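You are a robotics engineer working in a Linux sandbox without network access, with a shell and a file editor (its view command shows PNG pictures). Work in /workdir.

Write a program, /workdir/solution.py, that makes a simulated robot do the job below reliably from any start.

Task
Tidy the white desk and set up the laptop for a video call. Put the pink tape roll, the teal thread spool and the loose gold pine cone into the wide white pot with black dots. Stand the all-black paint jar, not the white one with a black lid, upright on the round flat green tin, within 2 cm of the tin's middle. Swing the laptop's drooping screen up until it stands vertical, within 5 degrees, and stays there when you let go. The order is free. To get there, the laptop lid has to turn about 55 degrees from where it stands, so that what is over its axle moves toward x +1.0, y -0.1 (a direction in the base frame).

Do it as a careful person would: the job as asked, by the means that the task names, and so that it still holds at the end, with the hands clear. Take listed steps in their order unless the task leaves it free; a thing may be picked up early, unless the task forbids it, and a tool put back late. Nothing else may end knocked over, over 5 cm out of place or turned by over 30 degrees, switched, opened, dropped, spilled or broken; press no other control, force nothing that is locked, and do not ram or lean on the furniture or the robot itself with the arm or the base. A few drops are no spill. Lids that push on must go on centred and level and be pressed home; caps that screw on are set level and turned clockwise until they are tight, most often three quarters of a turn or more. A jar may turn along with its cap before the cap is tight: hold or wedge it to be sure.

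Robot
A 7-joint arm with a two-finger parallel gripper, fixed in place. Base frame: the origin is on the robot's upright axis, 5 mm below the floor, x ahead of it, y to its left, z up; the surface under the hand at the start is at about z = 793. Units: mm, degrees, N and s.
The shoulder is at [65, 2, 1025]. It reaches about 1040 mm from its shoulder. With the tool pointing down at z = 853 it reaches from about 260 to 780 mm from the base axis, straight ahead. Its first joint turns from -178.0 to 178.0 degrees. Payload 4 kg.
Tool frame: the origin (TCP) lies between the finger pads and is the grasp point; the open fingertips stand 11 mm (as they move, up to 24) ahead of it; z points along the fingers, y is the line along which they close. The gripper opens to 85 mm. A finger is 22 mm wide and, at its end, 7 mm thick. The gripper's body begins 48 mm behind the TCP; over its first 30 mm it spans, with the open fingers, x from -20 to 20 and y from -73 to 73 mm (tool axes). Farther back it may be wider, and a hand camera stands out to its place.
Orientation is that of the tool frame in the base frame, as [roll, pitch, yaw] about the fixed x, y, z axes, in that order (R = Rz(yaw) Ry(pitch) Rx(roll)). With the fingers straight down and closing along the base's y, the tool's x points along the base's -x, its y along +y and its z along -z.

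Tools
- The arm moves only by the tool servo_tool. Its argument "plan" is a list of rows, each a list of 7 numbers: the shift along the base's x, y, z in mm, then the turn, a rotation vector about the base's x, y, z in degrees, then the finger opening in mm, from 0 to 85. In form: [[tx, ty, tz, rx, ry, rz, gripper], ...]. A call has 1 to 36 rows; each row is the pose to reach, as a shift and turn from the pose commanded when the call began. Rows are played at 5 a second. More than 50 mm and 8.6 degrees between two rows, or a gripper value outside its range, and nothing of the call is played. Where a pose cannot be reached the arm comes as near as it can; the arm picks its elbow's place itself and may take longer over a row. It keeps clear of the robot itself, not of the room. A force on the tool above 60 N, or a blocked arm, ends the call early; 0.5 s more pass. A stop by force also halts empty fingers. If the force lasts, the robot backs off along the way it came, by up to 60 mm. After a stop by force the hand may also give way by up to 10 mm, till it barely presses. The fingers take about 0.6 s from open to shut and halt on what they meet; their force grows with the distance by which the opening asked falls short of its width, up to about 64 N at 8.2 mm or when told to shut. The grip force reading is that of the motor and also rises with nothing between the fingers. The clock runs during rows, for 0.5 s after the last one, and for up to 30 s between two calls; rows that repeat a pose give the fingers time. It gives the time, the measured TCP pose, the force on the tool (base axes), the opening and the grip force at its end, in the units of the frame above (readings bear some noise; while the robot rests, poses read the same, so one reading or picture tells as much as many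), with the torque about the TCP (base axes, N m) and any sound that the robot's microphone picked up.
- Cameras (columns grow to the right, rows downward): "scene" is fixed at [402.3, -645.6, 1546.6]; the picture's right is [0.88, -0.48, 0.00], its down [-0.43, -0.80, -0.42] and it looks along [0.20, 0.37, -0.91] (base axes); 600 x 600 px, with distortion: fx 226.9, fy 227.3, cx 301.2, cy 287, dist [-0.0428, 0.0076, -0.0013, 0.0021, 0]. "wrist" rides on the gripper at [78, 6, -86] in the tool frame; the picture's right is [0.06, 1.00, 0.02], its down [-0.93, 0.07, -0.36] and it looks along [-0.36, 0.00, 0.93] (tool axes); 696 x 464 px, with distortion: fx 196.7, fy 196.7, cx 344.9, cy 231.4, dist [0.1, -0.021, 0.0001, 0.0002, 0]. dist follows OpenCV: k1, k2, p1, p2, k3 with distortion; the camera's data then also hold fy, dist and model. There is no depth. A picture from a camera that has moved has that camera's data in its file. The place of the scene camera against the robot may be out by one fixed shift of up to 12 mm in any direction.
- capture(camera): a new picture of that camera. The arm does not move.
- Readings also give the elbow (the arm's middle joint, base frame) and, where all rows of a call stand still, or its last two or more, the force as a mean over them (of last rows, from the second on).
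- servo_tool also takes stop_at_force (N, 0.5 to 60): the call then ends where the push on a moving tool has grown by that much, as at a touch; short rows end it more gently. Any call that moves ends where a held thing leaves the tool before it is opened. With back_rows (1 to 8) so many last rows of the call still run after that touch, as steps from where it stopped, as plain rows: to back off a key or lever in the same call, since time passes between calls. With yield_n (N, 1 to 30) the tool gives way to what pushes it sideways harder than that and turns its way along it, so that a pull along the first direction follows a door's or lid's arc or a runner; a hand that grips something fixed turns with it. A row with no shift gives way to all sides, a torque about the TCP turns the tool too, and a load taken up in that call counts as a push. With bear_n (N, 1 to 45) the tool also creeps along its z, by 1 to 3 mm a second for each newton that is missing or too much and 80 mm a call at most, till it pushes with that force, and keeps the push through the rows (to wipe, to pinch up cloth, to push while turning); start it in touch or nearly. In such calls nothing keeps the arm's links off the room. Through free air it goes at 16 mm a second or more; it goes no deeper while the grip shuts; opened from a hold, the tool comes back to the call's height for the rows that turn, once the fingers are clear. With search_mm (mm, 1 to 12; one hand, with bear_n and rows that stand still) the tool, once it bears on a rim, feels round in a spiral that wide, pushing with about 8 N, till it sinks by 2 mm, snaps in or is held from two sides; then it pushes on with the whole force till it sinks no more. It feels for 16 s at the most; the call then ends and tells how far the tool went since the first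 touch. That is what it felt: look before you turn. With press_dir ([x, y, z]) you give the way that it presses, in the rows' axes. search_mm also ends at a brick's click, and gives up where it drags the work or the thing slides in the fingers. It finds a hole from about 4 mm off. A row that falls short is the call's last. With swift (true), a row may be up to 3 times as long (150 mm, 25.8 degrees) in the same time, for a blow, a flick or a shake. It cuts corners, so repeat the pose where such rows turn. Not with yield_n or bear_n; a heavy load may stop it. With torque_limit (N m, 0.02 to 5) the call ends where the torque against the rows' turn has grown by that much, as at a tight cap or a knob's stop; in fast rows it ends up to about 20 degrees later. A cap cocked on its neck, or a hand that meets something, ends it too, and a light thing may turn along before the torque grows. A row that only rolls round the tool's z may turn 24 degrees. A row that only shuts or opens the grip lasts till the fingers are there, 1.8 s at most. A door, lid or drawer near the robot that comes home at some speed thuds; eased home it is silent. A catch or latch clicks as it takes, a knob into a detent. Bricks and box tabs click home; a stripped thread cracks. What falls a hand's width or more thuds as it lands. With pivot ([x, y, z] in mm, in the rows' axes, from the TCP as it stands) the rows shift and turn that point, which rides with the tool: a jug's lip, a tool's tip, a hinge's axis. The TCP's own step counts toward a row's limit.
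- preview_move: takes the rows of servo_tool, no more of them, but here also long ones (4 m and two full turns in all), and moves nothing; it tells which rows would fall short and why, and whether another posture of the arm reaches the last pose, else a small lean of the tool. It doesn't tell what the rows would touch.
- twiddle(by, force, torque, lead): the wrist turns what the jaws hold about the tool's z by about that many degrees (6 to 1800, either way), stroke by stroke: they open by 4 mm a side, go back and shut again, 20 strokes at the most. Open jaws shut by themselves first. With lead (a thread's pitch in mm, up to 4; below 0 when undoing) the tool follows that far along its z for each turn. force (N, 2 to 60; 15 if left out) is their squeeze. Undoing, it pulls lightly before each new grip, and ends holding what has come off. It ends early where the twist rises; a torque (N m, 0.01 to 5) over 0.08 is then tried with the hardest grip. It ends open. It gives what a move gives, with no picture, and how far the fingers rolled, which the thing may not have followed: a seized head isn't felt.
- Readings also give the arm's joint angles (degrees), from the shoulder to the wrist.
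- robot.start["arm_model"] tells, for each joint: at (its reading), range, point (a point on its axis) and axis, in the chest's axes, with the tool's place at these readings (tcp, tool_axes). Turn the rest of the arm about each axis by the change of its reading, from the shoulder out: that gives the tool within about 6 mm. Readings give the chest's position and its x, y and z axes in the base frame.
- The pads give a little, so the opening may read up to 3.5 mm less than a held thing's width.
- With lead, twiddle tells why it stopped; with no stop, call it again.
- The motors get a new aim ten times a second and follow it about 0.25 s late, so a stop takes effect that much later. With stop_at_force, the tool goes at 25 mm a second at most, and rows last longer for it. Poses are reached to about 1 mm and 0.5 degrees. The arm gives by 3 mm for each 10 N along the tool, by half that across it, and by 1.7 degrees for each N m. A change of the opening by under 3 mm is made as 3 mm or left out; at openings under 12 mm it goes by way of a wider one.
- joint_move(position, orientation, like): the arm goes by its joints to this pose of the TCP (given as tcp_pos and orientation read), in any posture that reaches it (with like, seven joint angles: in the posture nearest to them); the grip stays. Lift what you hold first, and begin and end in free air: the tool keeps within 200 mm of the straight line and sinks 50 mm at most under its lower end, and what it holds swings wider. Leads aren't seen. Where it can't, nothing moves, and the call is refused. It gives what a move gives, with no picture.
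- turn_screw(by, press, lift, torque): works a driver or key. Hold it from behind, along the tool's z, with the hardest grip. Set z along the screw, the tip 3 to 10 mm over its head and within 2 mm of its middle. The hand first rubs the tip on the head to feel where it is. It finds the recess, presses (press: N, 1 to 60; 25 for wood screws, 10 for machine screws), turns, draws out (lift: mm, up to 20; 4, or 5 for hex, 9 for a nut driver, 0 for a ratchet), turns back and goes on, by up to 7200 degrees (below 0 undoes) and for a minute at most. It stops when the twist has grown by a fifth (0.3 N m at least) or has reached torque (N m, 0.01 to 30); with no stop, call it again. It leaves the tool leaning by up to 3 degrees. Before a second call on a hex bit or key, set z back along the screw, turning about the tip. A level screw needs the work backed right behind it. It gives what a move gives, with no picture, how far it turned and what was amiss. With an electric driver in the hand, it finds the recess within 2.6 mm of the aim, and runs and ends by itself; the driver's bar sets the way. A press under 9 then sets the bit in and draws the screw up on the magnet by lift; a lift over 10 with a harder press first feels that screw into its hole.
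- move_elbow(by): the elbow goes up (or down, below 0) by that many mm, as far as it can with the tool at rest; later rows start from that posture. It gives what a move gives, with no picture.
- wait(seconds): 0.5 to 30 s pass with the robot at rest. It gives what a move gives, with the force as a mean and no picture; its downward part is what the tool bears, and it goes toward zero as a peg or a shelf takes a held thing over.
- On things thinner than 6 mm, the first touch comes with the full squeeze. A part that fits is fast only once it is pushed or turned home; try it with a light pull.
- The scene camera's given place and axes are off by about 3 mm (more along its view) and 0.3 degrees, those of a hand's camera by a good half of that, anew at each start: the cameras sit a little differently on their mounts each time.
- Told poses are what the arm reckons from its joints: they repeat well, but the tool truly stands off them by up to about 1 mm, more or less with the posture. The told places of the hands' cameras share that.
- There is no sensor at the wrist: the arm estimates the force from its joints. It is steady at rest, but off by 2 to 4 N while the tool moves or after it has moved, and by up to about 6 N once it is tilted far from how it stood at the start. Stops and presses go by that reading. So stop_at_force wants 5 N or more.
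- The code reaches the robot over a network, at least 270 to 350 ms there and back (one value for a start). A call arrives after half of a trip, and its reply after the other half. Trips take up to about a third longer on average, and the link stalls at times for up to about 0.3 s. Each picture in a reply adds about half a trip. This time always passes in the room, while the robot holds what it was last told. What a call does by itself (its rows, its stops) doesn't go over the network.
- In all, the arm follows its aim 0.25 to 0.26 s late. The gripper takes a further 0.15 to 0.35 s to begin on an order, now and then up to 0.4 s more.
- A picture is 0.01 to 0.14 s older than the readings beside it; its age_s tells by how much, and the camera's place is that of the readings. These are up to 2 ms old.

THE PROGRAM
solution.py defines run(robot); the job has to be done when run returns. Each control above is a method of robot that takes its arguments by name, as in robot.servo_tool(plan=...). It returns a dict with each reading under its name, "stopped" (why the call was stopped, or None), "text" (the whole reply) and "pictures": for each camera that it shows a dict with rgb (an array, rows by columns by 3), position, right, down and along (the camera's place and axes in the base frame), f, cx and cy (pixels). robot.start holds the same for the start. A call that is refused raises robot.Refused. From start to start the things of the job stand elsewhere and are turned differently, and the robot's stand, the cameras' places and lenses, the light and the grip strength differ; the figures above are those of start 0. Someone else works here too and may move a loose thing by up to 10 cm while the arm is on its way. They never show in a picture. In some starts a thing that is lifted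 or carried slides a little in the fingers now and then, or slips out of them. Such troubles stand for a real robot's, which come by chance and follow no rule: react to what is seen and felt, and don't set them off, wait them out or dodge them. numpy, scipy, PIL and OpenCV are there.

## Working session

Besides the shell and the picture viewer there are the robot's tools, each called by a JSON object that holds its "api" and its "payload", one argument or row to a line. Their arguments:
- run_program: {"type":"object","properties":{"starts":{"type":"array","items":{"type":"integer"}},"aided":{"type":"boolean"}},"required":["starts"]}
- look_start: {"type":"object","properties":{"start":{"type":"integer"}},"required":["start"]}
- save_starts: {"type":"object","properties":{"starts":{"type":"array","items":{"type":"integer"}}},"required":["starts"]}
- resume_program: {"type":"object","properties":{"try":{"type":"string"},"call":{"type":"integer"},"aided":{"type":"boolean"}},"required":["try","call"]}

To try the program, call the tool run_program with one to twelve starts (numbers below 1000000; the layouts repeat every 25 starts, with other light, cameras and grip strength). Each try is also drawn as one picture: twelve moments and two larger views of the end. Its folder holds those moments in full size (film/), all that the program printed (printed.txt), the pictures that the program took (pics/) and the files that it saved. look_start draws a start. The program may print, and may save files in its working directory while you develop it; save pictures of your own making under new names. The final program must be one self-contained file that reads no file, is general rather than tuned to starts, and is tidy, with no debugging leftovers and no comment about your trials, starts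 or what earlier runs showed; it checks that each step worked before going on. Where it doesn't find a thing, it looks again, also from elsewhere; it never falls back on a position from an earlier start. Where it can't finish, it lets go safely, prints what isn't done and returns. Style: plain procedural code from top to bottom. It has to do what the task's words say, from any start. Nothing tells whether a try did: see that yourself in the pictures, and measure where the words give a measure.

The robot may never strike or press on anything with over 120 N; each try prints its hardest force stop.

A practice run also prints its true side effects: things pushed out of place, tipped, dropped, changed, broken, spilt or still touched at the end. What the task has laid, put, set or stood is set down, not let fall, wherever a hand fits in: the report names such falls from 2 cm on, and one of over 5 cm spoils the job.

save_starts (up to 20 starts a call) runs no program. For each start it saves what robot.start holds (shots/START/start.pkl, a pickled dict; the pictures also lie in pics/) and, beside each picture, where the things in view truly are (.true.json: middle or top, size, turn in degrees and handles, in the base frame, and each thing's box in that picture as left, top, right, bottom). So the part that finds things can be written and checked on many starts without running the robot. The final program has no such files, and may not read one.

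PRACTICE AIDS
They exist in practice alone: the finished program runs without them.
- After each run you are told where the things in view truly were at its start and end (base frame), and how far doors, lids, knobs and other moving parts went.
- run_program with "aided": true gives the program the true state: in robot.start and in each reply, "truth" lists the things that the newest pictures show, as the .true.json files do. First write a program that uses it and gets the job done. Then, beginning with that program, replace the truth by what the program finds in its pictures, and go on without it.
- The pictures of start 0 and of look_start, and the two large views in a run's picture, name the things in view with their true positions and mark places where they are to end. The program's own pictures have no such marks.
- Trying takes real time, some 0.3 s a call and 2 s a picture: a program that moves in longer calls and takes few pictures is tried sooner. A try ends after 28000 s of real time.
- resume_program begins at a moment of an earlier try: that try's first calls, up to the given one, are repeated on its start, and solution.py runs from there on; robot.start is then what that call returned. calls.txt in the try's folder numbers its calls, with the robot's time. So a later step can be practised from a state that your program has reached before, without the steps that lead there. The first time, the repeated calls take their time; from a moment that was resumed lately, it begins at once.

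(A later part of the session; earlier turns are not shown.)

View /workdir/v/a.png

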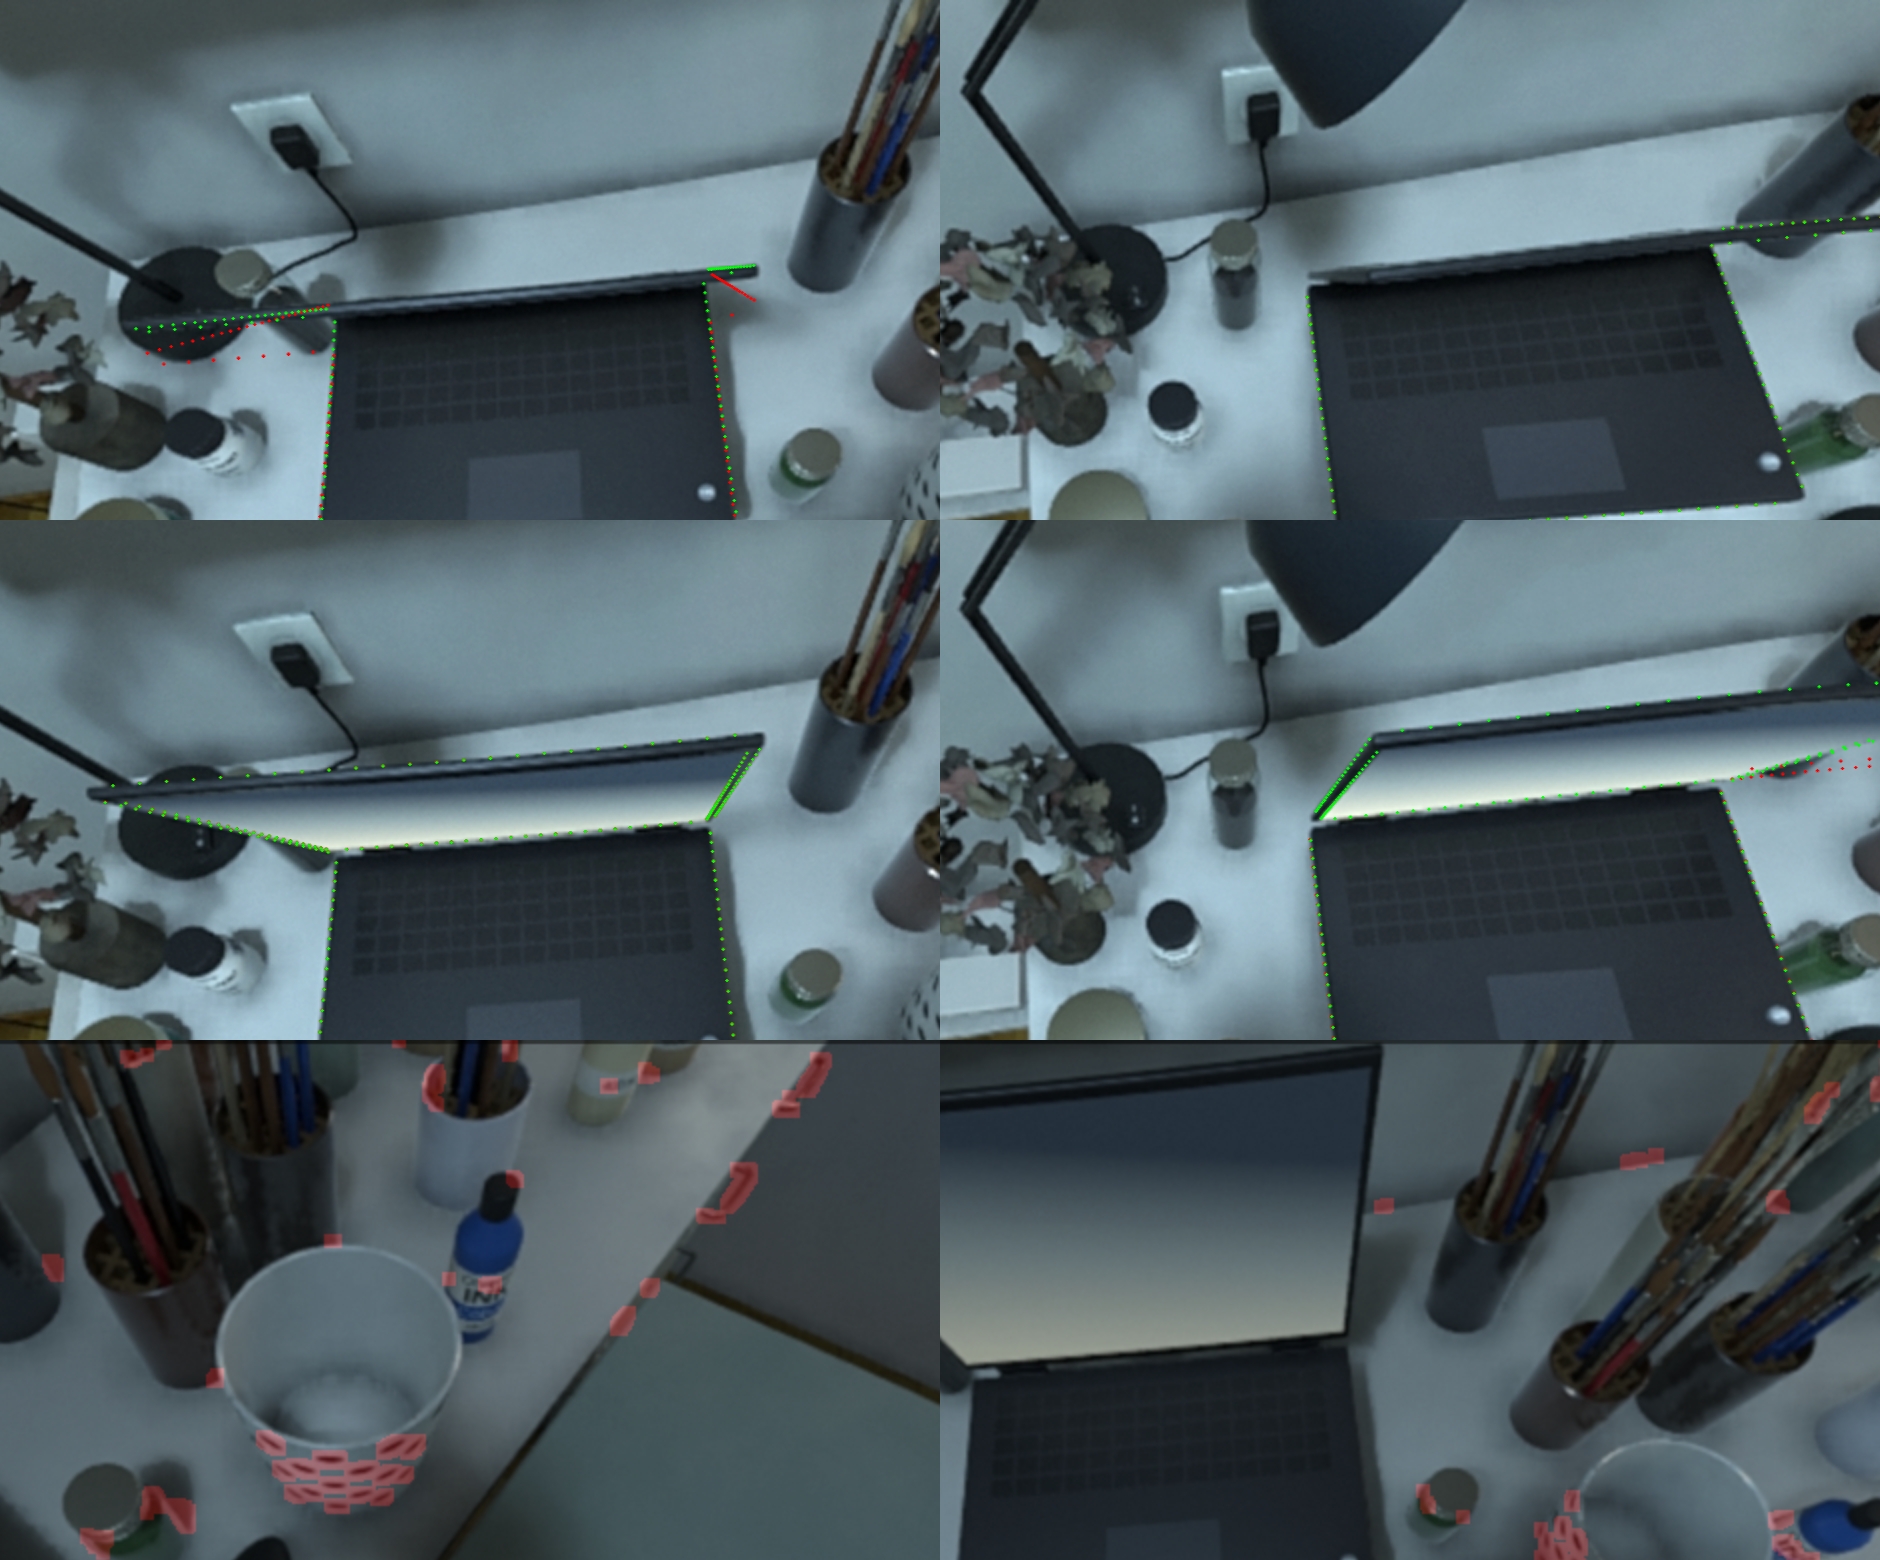

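```bash
cd /workdir && wc -l src/*.py && cat src/10_head.py src/20_geom.py src/25_arm.py src/30_pictures.py
```

```text
   55 src/10_head.py
   57 src/20_geom.py
  112 src/25_arm.py
  123 src/30_pictures.py
   73 src/40_laptop.py
   87 src/50_things.py
  105 src/60_looking.py
  138 src/70_lid.py
  184 src/80_handling.py
   52 src/90_main.py
  986 total
"""Tidy the desk and stand the laptop's screen upright.

The program looks over the desk, does one step that is still open, and looks
again, until the pictures show that nothing is left to do.

Lengths are in mm, angles in degrees, forces in N. The sizes of things are
nominal; they are multiplied by a scale that is measured on the laptop.
"Desk axes" and "laptop axes" have x pointing away from the robot, y to the
left and z up.
"""
import cv2
import numpy as np
from scipy.spatial.transform import Rotation

UP = np.array([0.0, 0.0, 1.0])

# The arm
SHOULDER = np.array([60, 1.3, 1025])
UPPER_ARM, FOREARM, HAND_LENGTH = 420.8, 314.4, 309.5
OPEN = 85
TOUCH = 7

# The laptop's plates, from its hinge: near end, far end, half width, lower face, upper face
BASE = (0, 287, 209, -19.5, -6.5)
LID = (1, 284, 209, -3, 3.5)
SCREEN = (17, 275, 202.7, -2.5, -2.5)
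DROOP = 35
HINGE_HEIGHT = 98
DESK_HEIGHT = 788

# The other things as stacks of cylinders: bottom, top, radius
SHAPES = {"tape": [(0, 16, 24)],
          "spool": [(0, 59, 14.5)],
          "cone": [(0, 38, 24), (38, 54, 19), (54, 67, 11)],
          "jar": [(0, 60, 32.5), (60, 79, 27)],
          "white jar": [(60, 79, 27)],
          "tin": [(0, 48, 54)],
          "pot": [(0, 44, 68), (44, 88, 72), (88, 132, 77)]}
TAPE_HOLE = 15
POT_FLOOR, POT_FLOOR_RADIUS, POT_MOUTH_RADIUS = 6, 63.5, 73.5
SMALL_THINGS = ("tape", "spool", "cone")
CARRIED_THINGS = SMALL_THINGS + ("jar",)

# Round edges that give a thing's exact place: height, radius
RINGS = {"jar": [(79, 27)], "tin": [(48, 54)], "pot": [(131, 77), (POT_FLOOR, POT_FLOOR_RADIUS)]}

# The least likeness at which a thing counts as found
LEAST_LIKENESS = {"tape": 0.25, "spool": 0.25, "cone": 0.45, "jar": 0.35, "white jar": 0.3, "tin": 0.35, "pot": 0.2}

# Where the camera is and what it looks at, in desk axes from under the laptop's hinge
VIEWPOINTS = {"far right": ((-440, -300, 400), (-260, -480, 60)),
              "high right": ((-400, -130, 600), (-140, -130, 190)),
              "high left": ((-400, 300, 600), (-140, 300, 190)),
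              "far left": ((-390, 470, 430), (-300, 470, 30)),
              "left": ((-390, 200, 430), (-300, 200, 30))}

# ---------------------------------------------------------------- geometry

def sin(angle):
    return np.sin(np.radians(angle))


def cos(angle):
    return np.cos(np.radians(angle))


def asin(value):
    return np.degrees(np.arcsin(np.clip(value, -1, 1)))


def acos(value):
    return 90 - asin(value)


def atan2(y, x):
    return np.degrees(np.arctan2(y, x))


def dot(first, second):
    return np.einsum("...i,...i", first, second)


def norm(vectors):
    return np.sqrt(dot(vectors, vectors))


def unit(vectors):
    return vectors / (norm(vectors)[..., None] + 1e-9)


def wrap(angle):
    return (angle + 180) % 360 - 180


def level(angle):
    """The level unit vector(s) that point this way."""
    return np.stack([cos(angle), sin(angle), 0 * cos(angle)], axis=-1)


def turn(axis, angle):
    return Rotation.from_rotvec(np.multiply(axis, angle), degrees=True).as_matrix()


def axes(yaw):
    """Rows: the x, y and z axes of a frame that is turned by yaw."""
    return turn(UP, yaw).T


def lattice(*ranges):
    """All combinations of the values, one to a row."""
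    return np.stack(np.meshgrid(*ranges, indexing="ij"), axis=-1).reshape(-1, len(ranges)).astype(float)


# ---------------------------------------------------------------- the arm

def hand(heading, tilt=0):
    """Tool axes with the camera on the side of the heading and the fingers tilted from straight down toward it."""
    return turn(UP, heading) @ np.diag([1, -1, -1]) @ turn([0, 1, 0], tilt)


def fingertips(gap):
    """How far the fingertips stand ahead of the TCP."""
    return np.sqrt(57.15 ** 2 - (gap / 2 - 5.7) ** 2) - 32.8


def bearing(point):
    return atan2(point[1] - SHOULDER[1], point[0] - SHOULDER[0])


def posture(point, tool):
    """The joint angles for a pose, with the elbow up."""
    wrist = point - HAND_LENGTH * tool[:, 2] - SHOULDER
    span = norm(wrist)
    swing = atan2(wrist[1], wrist[0])
    lean = atan2(norm(wrist[:2]), wrist[2]) - acos((UPPER_ARM ** 2 + span ** 2 - FOREARM ** 2) / (2 * UPPER_ARM * span))
    bend = acos((span ** 2 - UPPER_ARM ** 2 - FOREARM ** 2) / (2 * UPPER_ARM * FOREARM))
    rest = (turn(UP, swing) @ turn([0, 1, 0], lean + bend)).T @ tool @ np.diag([-1, -1, 1])
    side = 1 if rest[0, 2] >= 0 else -1
    return np.array([swing, lean, 0, bend, -atan2(side * rest[1, 2], side * rest[0, 2]),
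                     side * acos(rest[2, 2]), -atan2(side * rest[2, 1], -side * rest[2, 0])])


def reachable(point, tool):
    joints = posture(point, tool)
    return 285 < norm(point - HAND_LENGTH * tool[:, 2] - SHOULDER) < 705 and abs(joints[5]) < 112 and abs(joints[6]) < 160


def note(job, reply):
    """Keeps the readings of a reply; gives why the call was stopped, or None."""
    job["reply"], job["tcp"] = reply, np.array(reply["tcp_pos"], float)
    job["tool"] = Rotation.from_euler("xyz", reply["orientation"], degrees=True).as_matrix()
    return reply.get("stopped")


def play(job, shifts, turns=0, **options):
    """Plays rows of shifts and turns at the opening last asked for."""
    shifts = np.array(shifts, float)
    rows = np.column_stack([shifts, turns + 0 * shifts, np.full(len(shifts), job["gap"])])
    return note(job, job["robot"].servo_tool(plan=rows.tolist(), **options))


def follow(job, poses, **options):
    """Goes through up to 36 poses that lie close together."""
    turns = Rotation.from_matrix([tool @ job["tool"].T for _, tool in poses]).as_rotvec(degrees=True)
    return play(job, [point - job["tcp"] for point, _ in poses], turns, **options)


def lean_and_heading(point, tool):
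    """A tool's lean from straight down (x and y of a rotation vector) and its heading, within the wrist's range."""
    lean = unit(np.cross(tool[:, 2], UP)) * acos(-tool[2, 2])
    upright = turn(lean, -1) @ tool
    outward = bearing(point - HAND_LENGTH * tool[:, 2] / 2)
    return lean + UP * (outward + wrap(atan2(upright[1, 0], upright[0, 0]) - outward))


def glide(job, point, tool, pace, **options):
    """Goes straight toward a pose, by pace mm a row; gives why it stopped on the way, or None."""
    for _ in range(4):
        first = lean_and_heading(job["tcp"], job["tool"])
        shift, change = point - job["tcp"], lean_and_heading(point, tool) - first
        count = int(max(norm(shift) / pace, (norm(change[:2]) + abs(change[2])) / 8)) + 1
        parts = np.arange(1, count + 1)[:21 if norm(change) > 150 else 36, None] / count
        tools = [turn(angles * [1, 1, 0], 1) @ hand(angles[2]) for angles in first + parts * change]
        stopped = follow(job, list(zip(job["tcp"] + parts * shift, tools)), **options)
        if stopped or len(parts) == count:
            break
    return stopped


def move(job, point, tool=None, pace=40):
    """Goes straight to a pose through free air."""
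    stopped = glide(job, point, job["tool"] if tool is None else tool, pace)
    if stopped or norm(point - job["tcp"]) > 15:
        raise RuntimeError(f"a move ended early ({stopped or 'out of reach'})")


def feel(job, point):
    """Goes slowly toward a point and stops at a touch; gives how far it is short of the point."""
    glide(job, point, job["tool"], 5, stop_at_force=TOUCH)
    return norm(point - job["tcp"])


def take_posture(job, point, tool):
    """Goes by the joints to the elbow-up posture of a pose; gives whether the robot could."""
    try:
        angles = Rotation.from_matrix(tool).as_euler("xyz", degrees=True)
        return not note(job, job["robot"].joint_move(position=point.tolist(), orientation=angles.tolist(),
                                                     like=posture(point, tool).tolist()))
    except job["robot"].Refused:
        return False


def travel(job, point, tool, slack=25):
    """Goes straight to a pose in free air, and puts the elbow back up if it has strayed."""
    stopped = glide(job, point, tool, 40)
    if stopped:
        raise RuntimeError(f"a move ended early ({stopped})")
    if np.abs(job["reply"]["joint angles"] - posture(point, tool)).max() > slack or norm(point - job["tcp"]) > 5:
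        take_posture(job, point, tool)


def set_gap(job, gap):
    job["gap"] = float(np.clip(gap, 0, OPEN))
    play(job, [0 * UP])

# ---------------------------------------------------------------- pictures

def ramp(value, none, full):
    return np.clip((value - none) / (full - none), 0, 1)


def tints(view):
    """How much each pixel looks like each kind of thing, with the desk taken as white."""
    white = np.median(view["colour"][view["shade"] * view["free"] > 0.75], axis=0)
    red, green, blue = np.moveaxis(view["colour"] / white + 0.04, 2, 0)
    reddish, yellowish, light = np.log(red / green), np.log(green / blue), (red + green + blue) / 3
    chroma = np.hypot(reddish, yellowish)
    teal = ramp(reddish, -0.15, -0.35) * ramp(np.abs(yellowish), 0.35, 0.25)
    brass = ramp(np.abs(yellowish - 0.24), 0.19, 0.13) * ramp(np.abs(reddish - 0.07), 0.16, 0.1)
    black = ramp(light + np.maximum(yellowish, -0.06), 0.46, 0.32) * ramp(chroma, 0.3, 0.2)
    ground = cv2.morphologyEx(light, cv2.MORPH_CLOSE, cv2.getStructuringElement(cv2.MORPH_ELLIPSE, (13, 13)))
    _, labels, blobs, _ = cv2.connectedComponentsWithStats(np.uint8((light < 0.75 * ground) | (light < 0.35)))
    dots = (blobs[:, 2:4].max(axis=1) < 25)[labels] & (ground > 0.5) & (chroma < 0.15)
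    return {"tape": ramp(reddish, 0.12, 0.28) * ramp(yellowish, -0.03, -0.12),
            "spool": teal,
            "cone": ramp(yellowish, 0.28, 0.5) * ramp(reddish, 0.03, 0.15),
            "jar": black,
            "white jar": black,
            "tin": np.maximum(brass * ramp(light, 0.28, 0.38), teal),
            "pot": cv2.dilate(np.float32(dots), np.ones((7, 7))),
            "desk": ramp(light, 0.45, 0.6) * ramp(chroma, 0.16, 0.1)}


def prepare(picture, tcp=None, tool=None, boxes=()):
    """A picture with its shades, its tints and a mask of what the boxes (in the tool frame) leave free."""
    view = dict(picture, cx=picture["cx"] - 0.5, cy=picture["cy"] - 0.5)
    view["eye"] = np.array(picture["position"], float)
    view["axes"] = np.array([picture["right"], picture["down"], picture["along"]], float)
    view["colour"] = cv2.GaussianBlur(np.float32(picture["rgb"]), (0, 0), 0.7)
    grey = view["colour"].mean(axis=2)
    matrix = np.array([[view["f"], 0, view["cx"]], [0, view["fy"], view["cy"]], [0, 0, 1]])
    pixels = lattice(range(grey.shape[0]), range(grey.shape[1]))[:, None, ::-1].copy()
    flat = cv2.undistortPoints(pixels, matrix, np.array(view["dist"], float)).reshape(*grey.shape, 2)
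    view["widest"] = norm(flat).max()
    view["free"] = np.pad(np.ones_like(grey[4:, 4:]), 2)
    for box in boxes:
        rays = np.dstack([flat, np.ones(grey.shape)]) @ (view["axes"] @ tool)
        low, high = ((corner - (view["eye"] - tcp) @ tool) / (rays + 1e-9) for corner in np.array(box))
        view["free"] *= np.minimum(low, high).max(axis=2) > np.maximum(low, high).min(axis=2)
    bright = np.float32(np.percentile(grey[view["free"] > 0], 93) + 1)
    view["shade"], view["colour"] = grey / bright, view["colour"] / bright
    view["tints"] = tints(view)
    return view


def project(view, points):
    """Pixels of points in the base frame; far outside the picture for those behind the lens."""
    local = (points - view["eye"]) @ view["axes"].T
    depth = np.maximum(local[..., 2], 1e-3)
    x, y = local[..., 0] / depth, local[..., 1] / depth
    k1, k2, p1, p2, k3 = view["dist"]
    r2 = x * x + y * y
    gain = 1 + r2 * (k1 + r2 * (k2 + r2 * k3))
    u = view["f"] * (x * gain + 2 * p1 * x * y + p2 * (r2 + 2 * x * x)) + view["cx"]
    v = view["fy"] * (y * gain + 2 * p2 * x * y + p1 * (r2 + 2 * y * y)) + view["cy"]
    return np.where((r2 < view["widest"] ** 2)[..., None], np.stack([u, v], axis=-1), -999.0)


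def sample(image, pixels):
    """The image's values at these pixels, zero outside it."""
    flat = np.float32(pixels).reshape(-1, 2)
    sheet = np.pad(flat, ((0, -len(flat) % 1000), (0, 0))).reshape(-1, 1000, 2)
    values = cv2.remap(image, sheet, None, cv2.INTER_LINEAR)
    return values.reshape(-1, *image.shape[2:])[:len(flat)].reshape(pixels.shape[:-1] + image.shape[2:])


def find_edges(view, image, points, tangents, outward, reach):
    """Looks across an outline for the place where the image rises outward (or changes, if in colour).

    Gives the pixels found, the outline's normals and a weight for each point."""
    pixels = project(view, points)
    along = unit(project(view, points + tangents) - pixels)
    normals = along[:, ::-1] * [1, -1]
    normals *= np.sign(np.sum(normals * (project(view, points + outward) - pixels), axis=1))[:, None]
    steps = np.arange(-reach - 1.5, reach + 1.6, 0.5)
    lines = pixels[:, None] + steps[:, None] * normals[:, None]
    profile = sample(image, lines)
    slope = profile[:, 4:] - profile[:, :-4]
    slope = norm(slope) if slope.ndim == 3 else slope
    before, here, after, steps = slope[:, :-2], slope[:, 1:-1], slope[:, 2:], steps[3:-3]
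    merit = np.where((here >= before) & (here > after), np.sqrt(np.maximum(here, 0)), 0)
    best = np.arange(len(points)), np.argmax(merit / (1 + (steps / reach) ** 2), axis=1)
    bend = np.minimum(before[best] + after[best] - 2 * here[best], -1e-6)
    offsets = steps[best[1]] + np.clip(0.25 * (before[best] - after[best]) / bend, -0.5, 0.5)
    weights = np.clip(merit[best] ** 2 / 0.08 - 0.15, 0, 1) * (sample(view["free"], lines).min(axis=1) > 0.5)
    return pixels + offsets[:, None] * normals, normals, weights


def fit_outline(views, layer, outline, guess, slack, reaches):
    """Fits the numbers of a model to the edges in a layer of the views.

    outline(numbers, eye) gives points, tangents, outward directions and which of them show.
    slack is how far each number is thought to be from the guess. Gives the numbers and the
    share of the visible outline that lies on an edge."""
    guess, slack = np.array(guess, float), np.array(slack, float)
    shift = np.zeros(len(guess))
    for reach in reaches:
        found, weights, visible = [], [], 0
        for view in views:
            points, tangents, outward, shows = outline(guess + shift * slack, view["eye"])
            pixels, normals, weight = find_edges(view, view[layer], points, tangents, outward, reach)
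            found.append((view, pixels, normals))
            weights = np.append(weights, weight * shows)
            visible += np.sum(shows * sample(view["free"], project(view, points)))
        misses = np.array([
            np.concatenate([np.sum((project(view, outline(guess + trial * slack, view["eye"])[0]) - pixels)
                                   * normals, axis=1) for view, pixels, normals in found])
            for trial in np.vstack([shift, shift + 1e-3 * np.eye(len(guess))])])
        slopes, step = (misses[1:] - misses[0]).T / 1e-3, np.zeros(len(guess))
        for _ in range(6):
            left = misses[0] + slopes @ step
            trust = 0.3 * weights / (1 + (left / max(0.35 * reach, 0.9)) ** 2) ** 2
            step = -np.linalg.solve(slopes.T * trust @ slopes + np.eye(len(guess)),
                                    slopes.T * trust @ misses[0] + shift)
        shift += step
    return guess + shift * slack, np.sum((weights > 0.2) & (np.abs(left) < 1.3)) / max(visible, 10)
```

```bash
cd /workdir && cat src/40_laptop.py src/50_things.py src/60_looking.py
```

```text
# ---------------------------------------------------------------- finding the laptop

def laptop_from(numbers):
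    """The laptop: the middle of its hinge, its yaw, its scale and the angle of its lid."""
    return {"numbers": np.array(numbers), "hinge": np.array(numbers[:3]), "yaw": numbers[3],
            "axes": axes(numbers[3]), "scale": numbers[4], "angle": numbers[5]}


def plate_outline(eye, angle, scale, plate):
    """The outline, in laptop axes, of a plate that stands out from the hinge at this angle.

    The sides come in the order: far from the hinge, left, right, at the hinge."""
    near, far, half_width, under, over = np.multiply(plate, scale)
    frame = np.array([[-cos(angle), 0, sin(angle)], [0, 1, 0], [sin(angle), 0, cos(angle)]])
    outward = np.repeat([[1.0, 0, 0], [0, 1, 0], [0, -1, 0], [-1, 0, 0]], 24, axis=0)
    tangents = np.cross(UP, outward)
    points = (outward + np.tile(np.linspace(-0.92, 0.92, 24), 4)[:, None] * tangents)
    points = points * [(far - near) / 2, half_width, 0] + [(near + far) / 2, 0, (under + over) / 2]
    to_eye = frame @ eye - points
    points[:, 2] -= (over - under) / 2 * np.tanh(np.sum(to_eye * outward, axis=1) / 10) * np.tanh(to_eye[:, 2] / 10)
    return points @ frame, tangents @ frame, outward @ frame, frame


def laptop_outline(numbers, eye):
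    """The outlines of base, lid and lit screen, without the parts where base and lid overlap."""
    laptop = laptop_from(numbers)
    scale, eye = laptop["scale"], laptop["axes"] @ (eye - laptop["hinge"])
    base = plate_outline(eye, 0, scale, BASE)
    lid = plate_outline(eye, laptop["angle"], scale, LID)
    screen = plate_outline(eye, laptop["angle"], scale, SCREEN)
    shows = []
    for points, frame in ((base[0], lid[3]), (lid[0], base[3])):
        start, rays = frame @ eye, (points - eye) @ frame.T
        travel = -start[2] / (rays[:, 2] + 1e-9)
        hit = (start + rays * travel[:, None]) / scale
        shows.append((travel < 0) | (hit[:, 0] < -10) | (hit[:, 0] > LID[1] + 12) | (np.abs(hit[:, 1]) > LID[2] + 6))
    behind = (lid[3] @ eye)[2]
    shows[0][72:] = False
    shows[1][72:] = behind > 100
    shows.append((behind < -80) & (np.arange(96) >= 24))
    points, tangents = (np.vstack([base[k], lid[k], screen[k]]) @ laptop["axes"] for k in (0, 1))
    outward = np.vstack([base[2], lid[2], -screen[2]]) @ laptop["axes"]
    return points + laptop["hinge"], tangents, outward, np.concatenate(shows)


def spot_laptop(views):
    """Rough guesses of the laptop: wherever two dark plates of its size stand out from their surroundings."""
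    inside = lattice([30, 140, 255], [-175, -60, 60, 175])
    beside = lattice([30, 140, 255], [-245, 245])
    ahead = lattice([325], [-175, -60, 60, 175])
    base, lid = np.array([[-1, 0, 0], [0, 1, 0]]), np.array([[-cos(DROOP), 0, sin(DROOP)], [0, 1, 0]])
    dark = np.vstack([inside @ base, inside @ lid])
    light = np.vstack([beside @ base, beside @ lid, ahead @ base, (ahead + [40, 0]) @ base, (ahead - [365, 0]) @ base])
    probes, guesses, scores = np.vstack([dark, light]), [], []
    for yaw, scale in lattice(range(-72, 73, 6), np.arange(0.86, 1.1, 0.055)):
        hinges = lattice(range(400, 1001, 22), range(-700, 701, 22), [(DESK_HEIGHT + HINGE_HEIGHT) * scale])
        score = 0
        for view in views:
            pixels = project(view, hinges[:, None] + scale * probes @ axes(yaw))
            votes = np.clip((sample(view["shade"], pixels) - 0.47) / 0.12, -1, 1) * sample(view["free"], pixels)
            score = score + votes[:, len(dark):].mean(axis=1) - votes[:, :len(dark)].mean(axis=1)
        guesses.append([*hinges[np.argmax(score)], yaw, scale, DROOP])
        scores.append(score.max())
    return [guesses[k] for k in np.argsort(scores)[::-1][:8]]


def fit_laptop(views, guesses, slack):
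    """The best fit from these guesses, and the share of its outline that was seen."""
    fits = [fit_outline(views, "shade", laptop_outline, guess, slack, (12, 8, 5, 3, 2)) for guess in guesses]
    numbers, seen = max(fits, key=lambda fit: fit[1])
    return laptop_from(numbers), seen


# ---------------------------------------------------------------- finding the other things

def size(job, kind):
    """The height and radius of a thing that stands upright."""
    return SHAPES[kind][-1][1] * job["scale"], max(tier[2] for tier in SHAPES[kind]) * job["scale"]


def on_desk(job, points):
    """Points in the base frame; given in desk axes from under the hinge, x and y at nominal size."""
    home = job["home"]
    return np.multiply(points, [job["scale"], job["scale"], 1]) @ home["axes"] + [*home["hinge"][:2], job["desk"]]


def pass_cylinder(starts, rays, axis, bottom, top):
    """How far from an axis the rays are where they enter, where they come nearest and where they leave.

    Only the stretch between two heights along the axis counts."""
    height, climb = starts @ axis, rays @ axis + 1e-9
    first, last = np.sort([(bottom - height) / climb, (top - height) / climb], axis=0)
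    square, mixed = dot(rays, rays) - climb ** 2, dot(rays, starts) - climb * height
    nearest = np.clip(-mixed / (square + 1e-6), first, last)
    return [np.sqrt(np.abs(dot(starts, starts) - height ** 2 + travel * (2 * mixed + travel * square)))
            for travel in (first, nearest, last)]


def likeness(job, views, kind, middles, axis, probes):
    """How well a thing at each of these places matches its tint in the views; 1 at best."""
    height, width = size(job, kind)
    border = 4 + width / 4
    marks = np.linspace(-1, 1, probes) * (np.hypot(height / 2, width) + border)
    pattern, blur = lattice(marks, marks), (marks[1] - marks[0]) / 2
    found, expected = 0, 0.01 * len(pattern)
    for view in views:
        sight = (middles - view["eye"])[:, None]
        across = unit(np.cross(sight, view["axes"][1]))
        rays = sight + pattern[:, :1] * across + pattern[:, 1:] * np.cross(unit(sight), across)
        nearest = pass_cylinder(-sight, rays, axis, -height / 2 - border, height / 2 + border)[1]
        around, tinted = ramp(nearest - width - border, blur, -blur), 0
        for bottom, top, radius in np.multiply(SHAPES[kind], job["scale"]):
            first, nearest, last = pass_cylinder(-sight, rays, axis, bottom - height / 2, top - height / 2)
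            tinted = np.maximum(tinted, ramp(nearest - radius, blur, -blur))
        if kind == "tape":
            tinted *= ramp(np.maximum(first, last) - TAPE_HOLE * job["scale"], -blur, blur)
        elif kind in ("spool", "pot"):
            tinted *= ramp(first - radius, -blur, blur)
        pixels = project(view, view["eye"] + rays)
        free = sample(view["free"], pixels)
        if kind == "tin":
            free *= 1 - sample(view["tints"]["jar"], pixels)
        found = found + dot(free * sample(view["tints"][kind], pixels), 2 * tinted - around)
        expected = expected + dot(0.85 * free + 0.15, tinted)
    return found / expected


def resting_places(job, kind, points):
    """The points, put on what lies under them (desk, laptop or tin), without those where a thing can't be."""
    laptop, things = job["laptop"], job["things"]
    local = (points - laptop["hinge"]) @ laptop["axes"].T / job["scale"]
    beside = np.maximum(np.abs(local[:, 0] + BASE[1] / 2) - BASE[1] / 2, np.abs(local[:, 1]) - BASE[2])
    heights = np.where(beside < 0, laptop["hinge"][2] + BASE[4], job["desk"])
    possible = (beside > 25) | (kind in SMALL_THINGS)
    if kind != "tin" and "tin" in things:
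        beside = norm((points - things["tin"]["middle"])[:, :2]) - size(job, "tin")[1]
        heights[beside < 0] += size(job, "tin")[0]
        possible &= np.abs(beside) > 12
    return np.column_stack([points[:, :2], heights])[possible]


def spot(job, views, kind, points):
    """The best match for a thing that stands or lies at one of these points: its middle, axis and score."""
    height, radius = size(job, kind)
    places = resting_places(job, kind, points)
    hints = sum(sample(cv2.blur(view["tints"][kind], (31, 31)) * view["free"], project(view, places + UP * height / 2))
                > 0.01 for view in views)
    places = places[hints >= min(len(views), 2)]
    best = {"score": 0}
    poses = [(UP, height / 2, 1)] + [(level(yaw), radius, 0.9) for yaw in range(0, 180, 30) if kind in CARRIED_THINGS]
    for axis, rise, odds in poses if len(places) else ():
        middles = places + UP * rise
        scores = likeness(job, views, kind, middles, axis, 9)
        for step in (3, 1):
            middles = middles[np.argmax(scores)] + step * lattice(range(-2, 3), range(-2, 3), [0])
            scores = odds * likeness(job, views, kind, middles, axis, 35)
        if scores.max() > best["score"]:
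            best = {"middle": middles[np.argmax(scores)], "axis": axis, "score": scores.max()}
    return best

# ---------------------------------------------------------------- looking

def look(job):
    """A new view from the wrist, with the hand and what it holds masked out."""
    half, tips = job["reply"]["finger_gap"] / 2, fingertips(job["reply"]["finger_gap"])
    boxes = [[(-23, -78, -90), (23, 78, -44)]]
    for side in (-1, 1):
        boxes.append([(-14, side * (half - 3), -44), (14, side * (half + 14), tips + 3)])
        boxes.append([(-22, side * (half - 3), -60), (22, side * (half + 36), tips - 40)])
    if job["held"]:
        reach = size(job, job["held"]["kind"])[1] + 4
        boxes.append([(-reach, -reach, -40), (reach, reach, job["held"]["hang"] + 4)])
    return prepare(job["robot"].capture(camera="wrist")["pictures"]["wrist"], job["tcp"], job["tool"], boxes)


def look_from(job, eye, target):
    sight = np.subtract(target, eye)
    tool = hand(atan2(sight[1], sight[0]), atan2(norm(sight[:2]), -sight[2]) - job["squint"])
    job["gap"] = job["gap"] if job["held"] else OPEN
    travel(job, eye - tool @ job["camera"], tool)
    return look(job)


def look_over(job, *names):
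    return [look_from(job, *on_desk(job, VIEWPOINTS[name])) for name in names]


def find_laptop(job):
    """Finds the laptop, and with it the desk's height and axes and the scale of things."""
    views = [prepare(job["robot"].start["pictures"]["scene"]), look(job)]
    for heading in (0, 35, -35):
        eye, target = SHOULDER + 320 * level(heading) + 375 * UP, SHOULDER + 580 * level(heading) - 175 * UP
        take_posture(job, eye - hand(heading, 30) @ job["camera"], hand(heading, 30))
        views.append(look_from(job, eye, target))
        laptop, seen = fit_laptop(views[1:], spot_laptop([views[0], views[-1]]), [30, 30, 30, 8, 0.05, 5])
        if seen > 0.4:
            take_as_home(job, laptop)
            laptop, seen = fit_laptop(views[-1:] + look_over(job, *VIEWPOINTS), [laptop["numbers"]],
                                      [30, 30, 30, 8, 0.05, 10])
            if seen > 0.55:
                return take_as_home(job, laptop)
    raise RuntimeError("the laptop wasn't found")


def take_as_home(job, laptop):
    job.update(home=laptop, laptop=laptop, scale=laptop["scale"], desk=laptop["hinge"][2] - HINGE_HEIGHT * laptop["scale"])


def measure_laptop(job, views):
    guesses = [[*job["laptop"]["numbers"][:5], angle] for angle in range(30, 101, 5)]
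    laptop, seen = fit_laptop(views, guesses, [25, 15, 1, 4, 0.003, 8])
    if seen < 0.5:
        raise RuntimeError("the laptop can't be made out")
    job["laptop"] = laptop


def find(job, views, kind, points):
    """Notes where a thing is, or forgets it if it isn't at any of these points."""
    job["things"].pop(kind, None)
    thing = spot(job, views, kind, points)
    if thing["score"] > LEAST_LIKENESS[kind]:
        job["things"][kind] = thing
    return kind in job["things"]


def survey(job):
    """Looks over the whole desk and finds everything anew."""
    views = look_over(job, *VIEWPOINTS)
    measure_laptop(job, views[1:3])
    left, right = (on_desk(job, lattice(range(-470, 0, 10), span, [0])) for span in (range(0, 620, 10), range(-700, 0, 10)))
    find(job, views[:2], "pot", right)
    for kind in ("tin", "jar", "white jar"):
        find(job, views[1:], kind, left)
    for kind in SMALL_THINGS:
        if not find(job, views[1:], kind, left):
            find(job, views[:2], kind, right)


def fit_rings(job, views, kind):
    """Finds the exact place of an upright thing from its round edges; gives the share of them that was seen."""
    heights, radii = np.repeat(RINGS[kind], 48, axis=0).T[:, :, None] * job["scale"]
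    outward = level(7.5 * np.arange(len(radii)))

    def outline(numbers, _eye):
        points = numbers[:3] + numbers[3] * radii * outward + (heights - size(job, kind)[0] / 2) * UP
        return points, np.cross(UP, outward), outward, np.ones(len(points))

    thing = job["things"][kind]
    fits = [fit_outline(views, "colour", outline, [*(thing["middle"] + shift), 1], [8, 8, 1, 0.01], (8, 5, 3, 2))
            for shift in lattice([-6, 0, 6], [-6, 0, 6], [0])]
    numbers, seen = max(fits, key=lambda fit: fit[1])
    thing["middle"], thing["growth"] = numbers[:3], numbers[3]
    return seen


def look_closely(job, kind):
    """Checks from close by that a thing is still where it was seen, and takes its exact place."""
    views, before = [look(job)], job["things"][kind]
    if kind in RINGS and before["axis"][2]:
        found = fit_rings(job, views, kind) > 0.4
    else:
        found = find(job, views, kind, before["middle"] + lattice(range(-20, 21, 5), range(-20, 21, 5), [0]))
    if not found or norm(job["things"][kind]["middle"] - before["middle"]) > 18:
        raise RuntimeError(f"the {kind} is no longer where it was seen")
```

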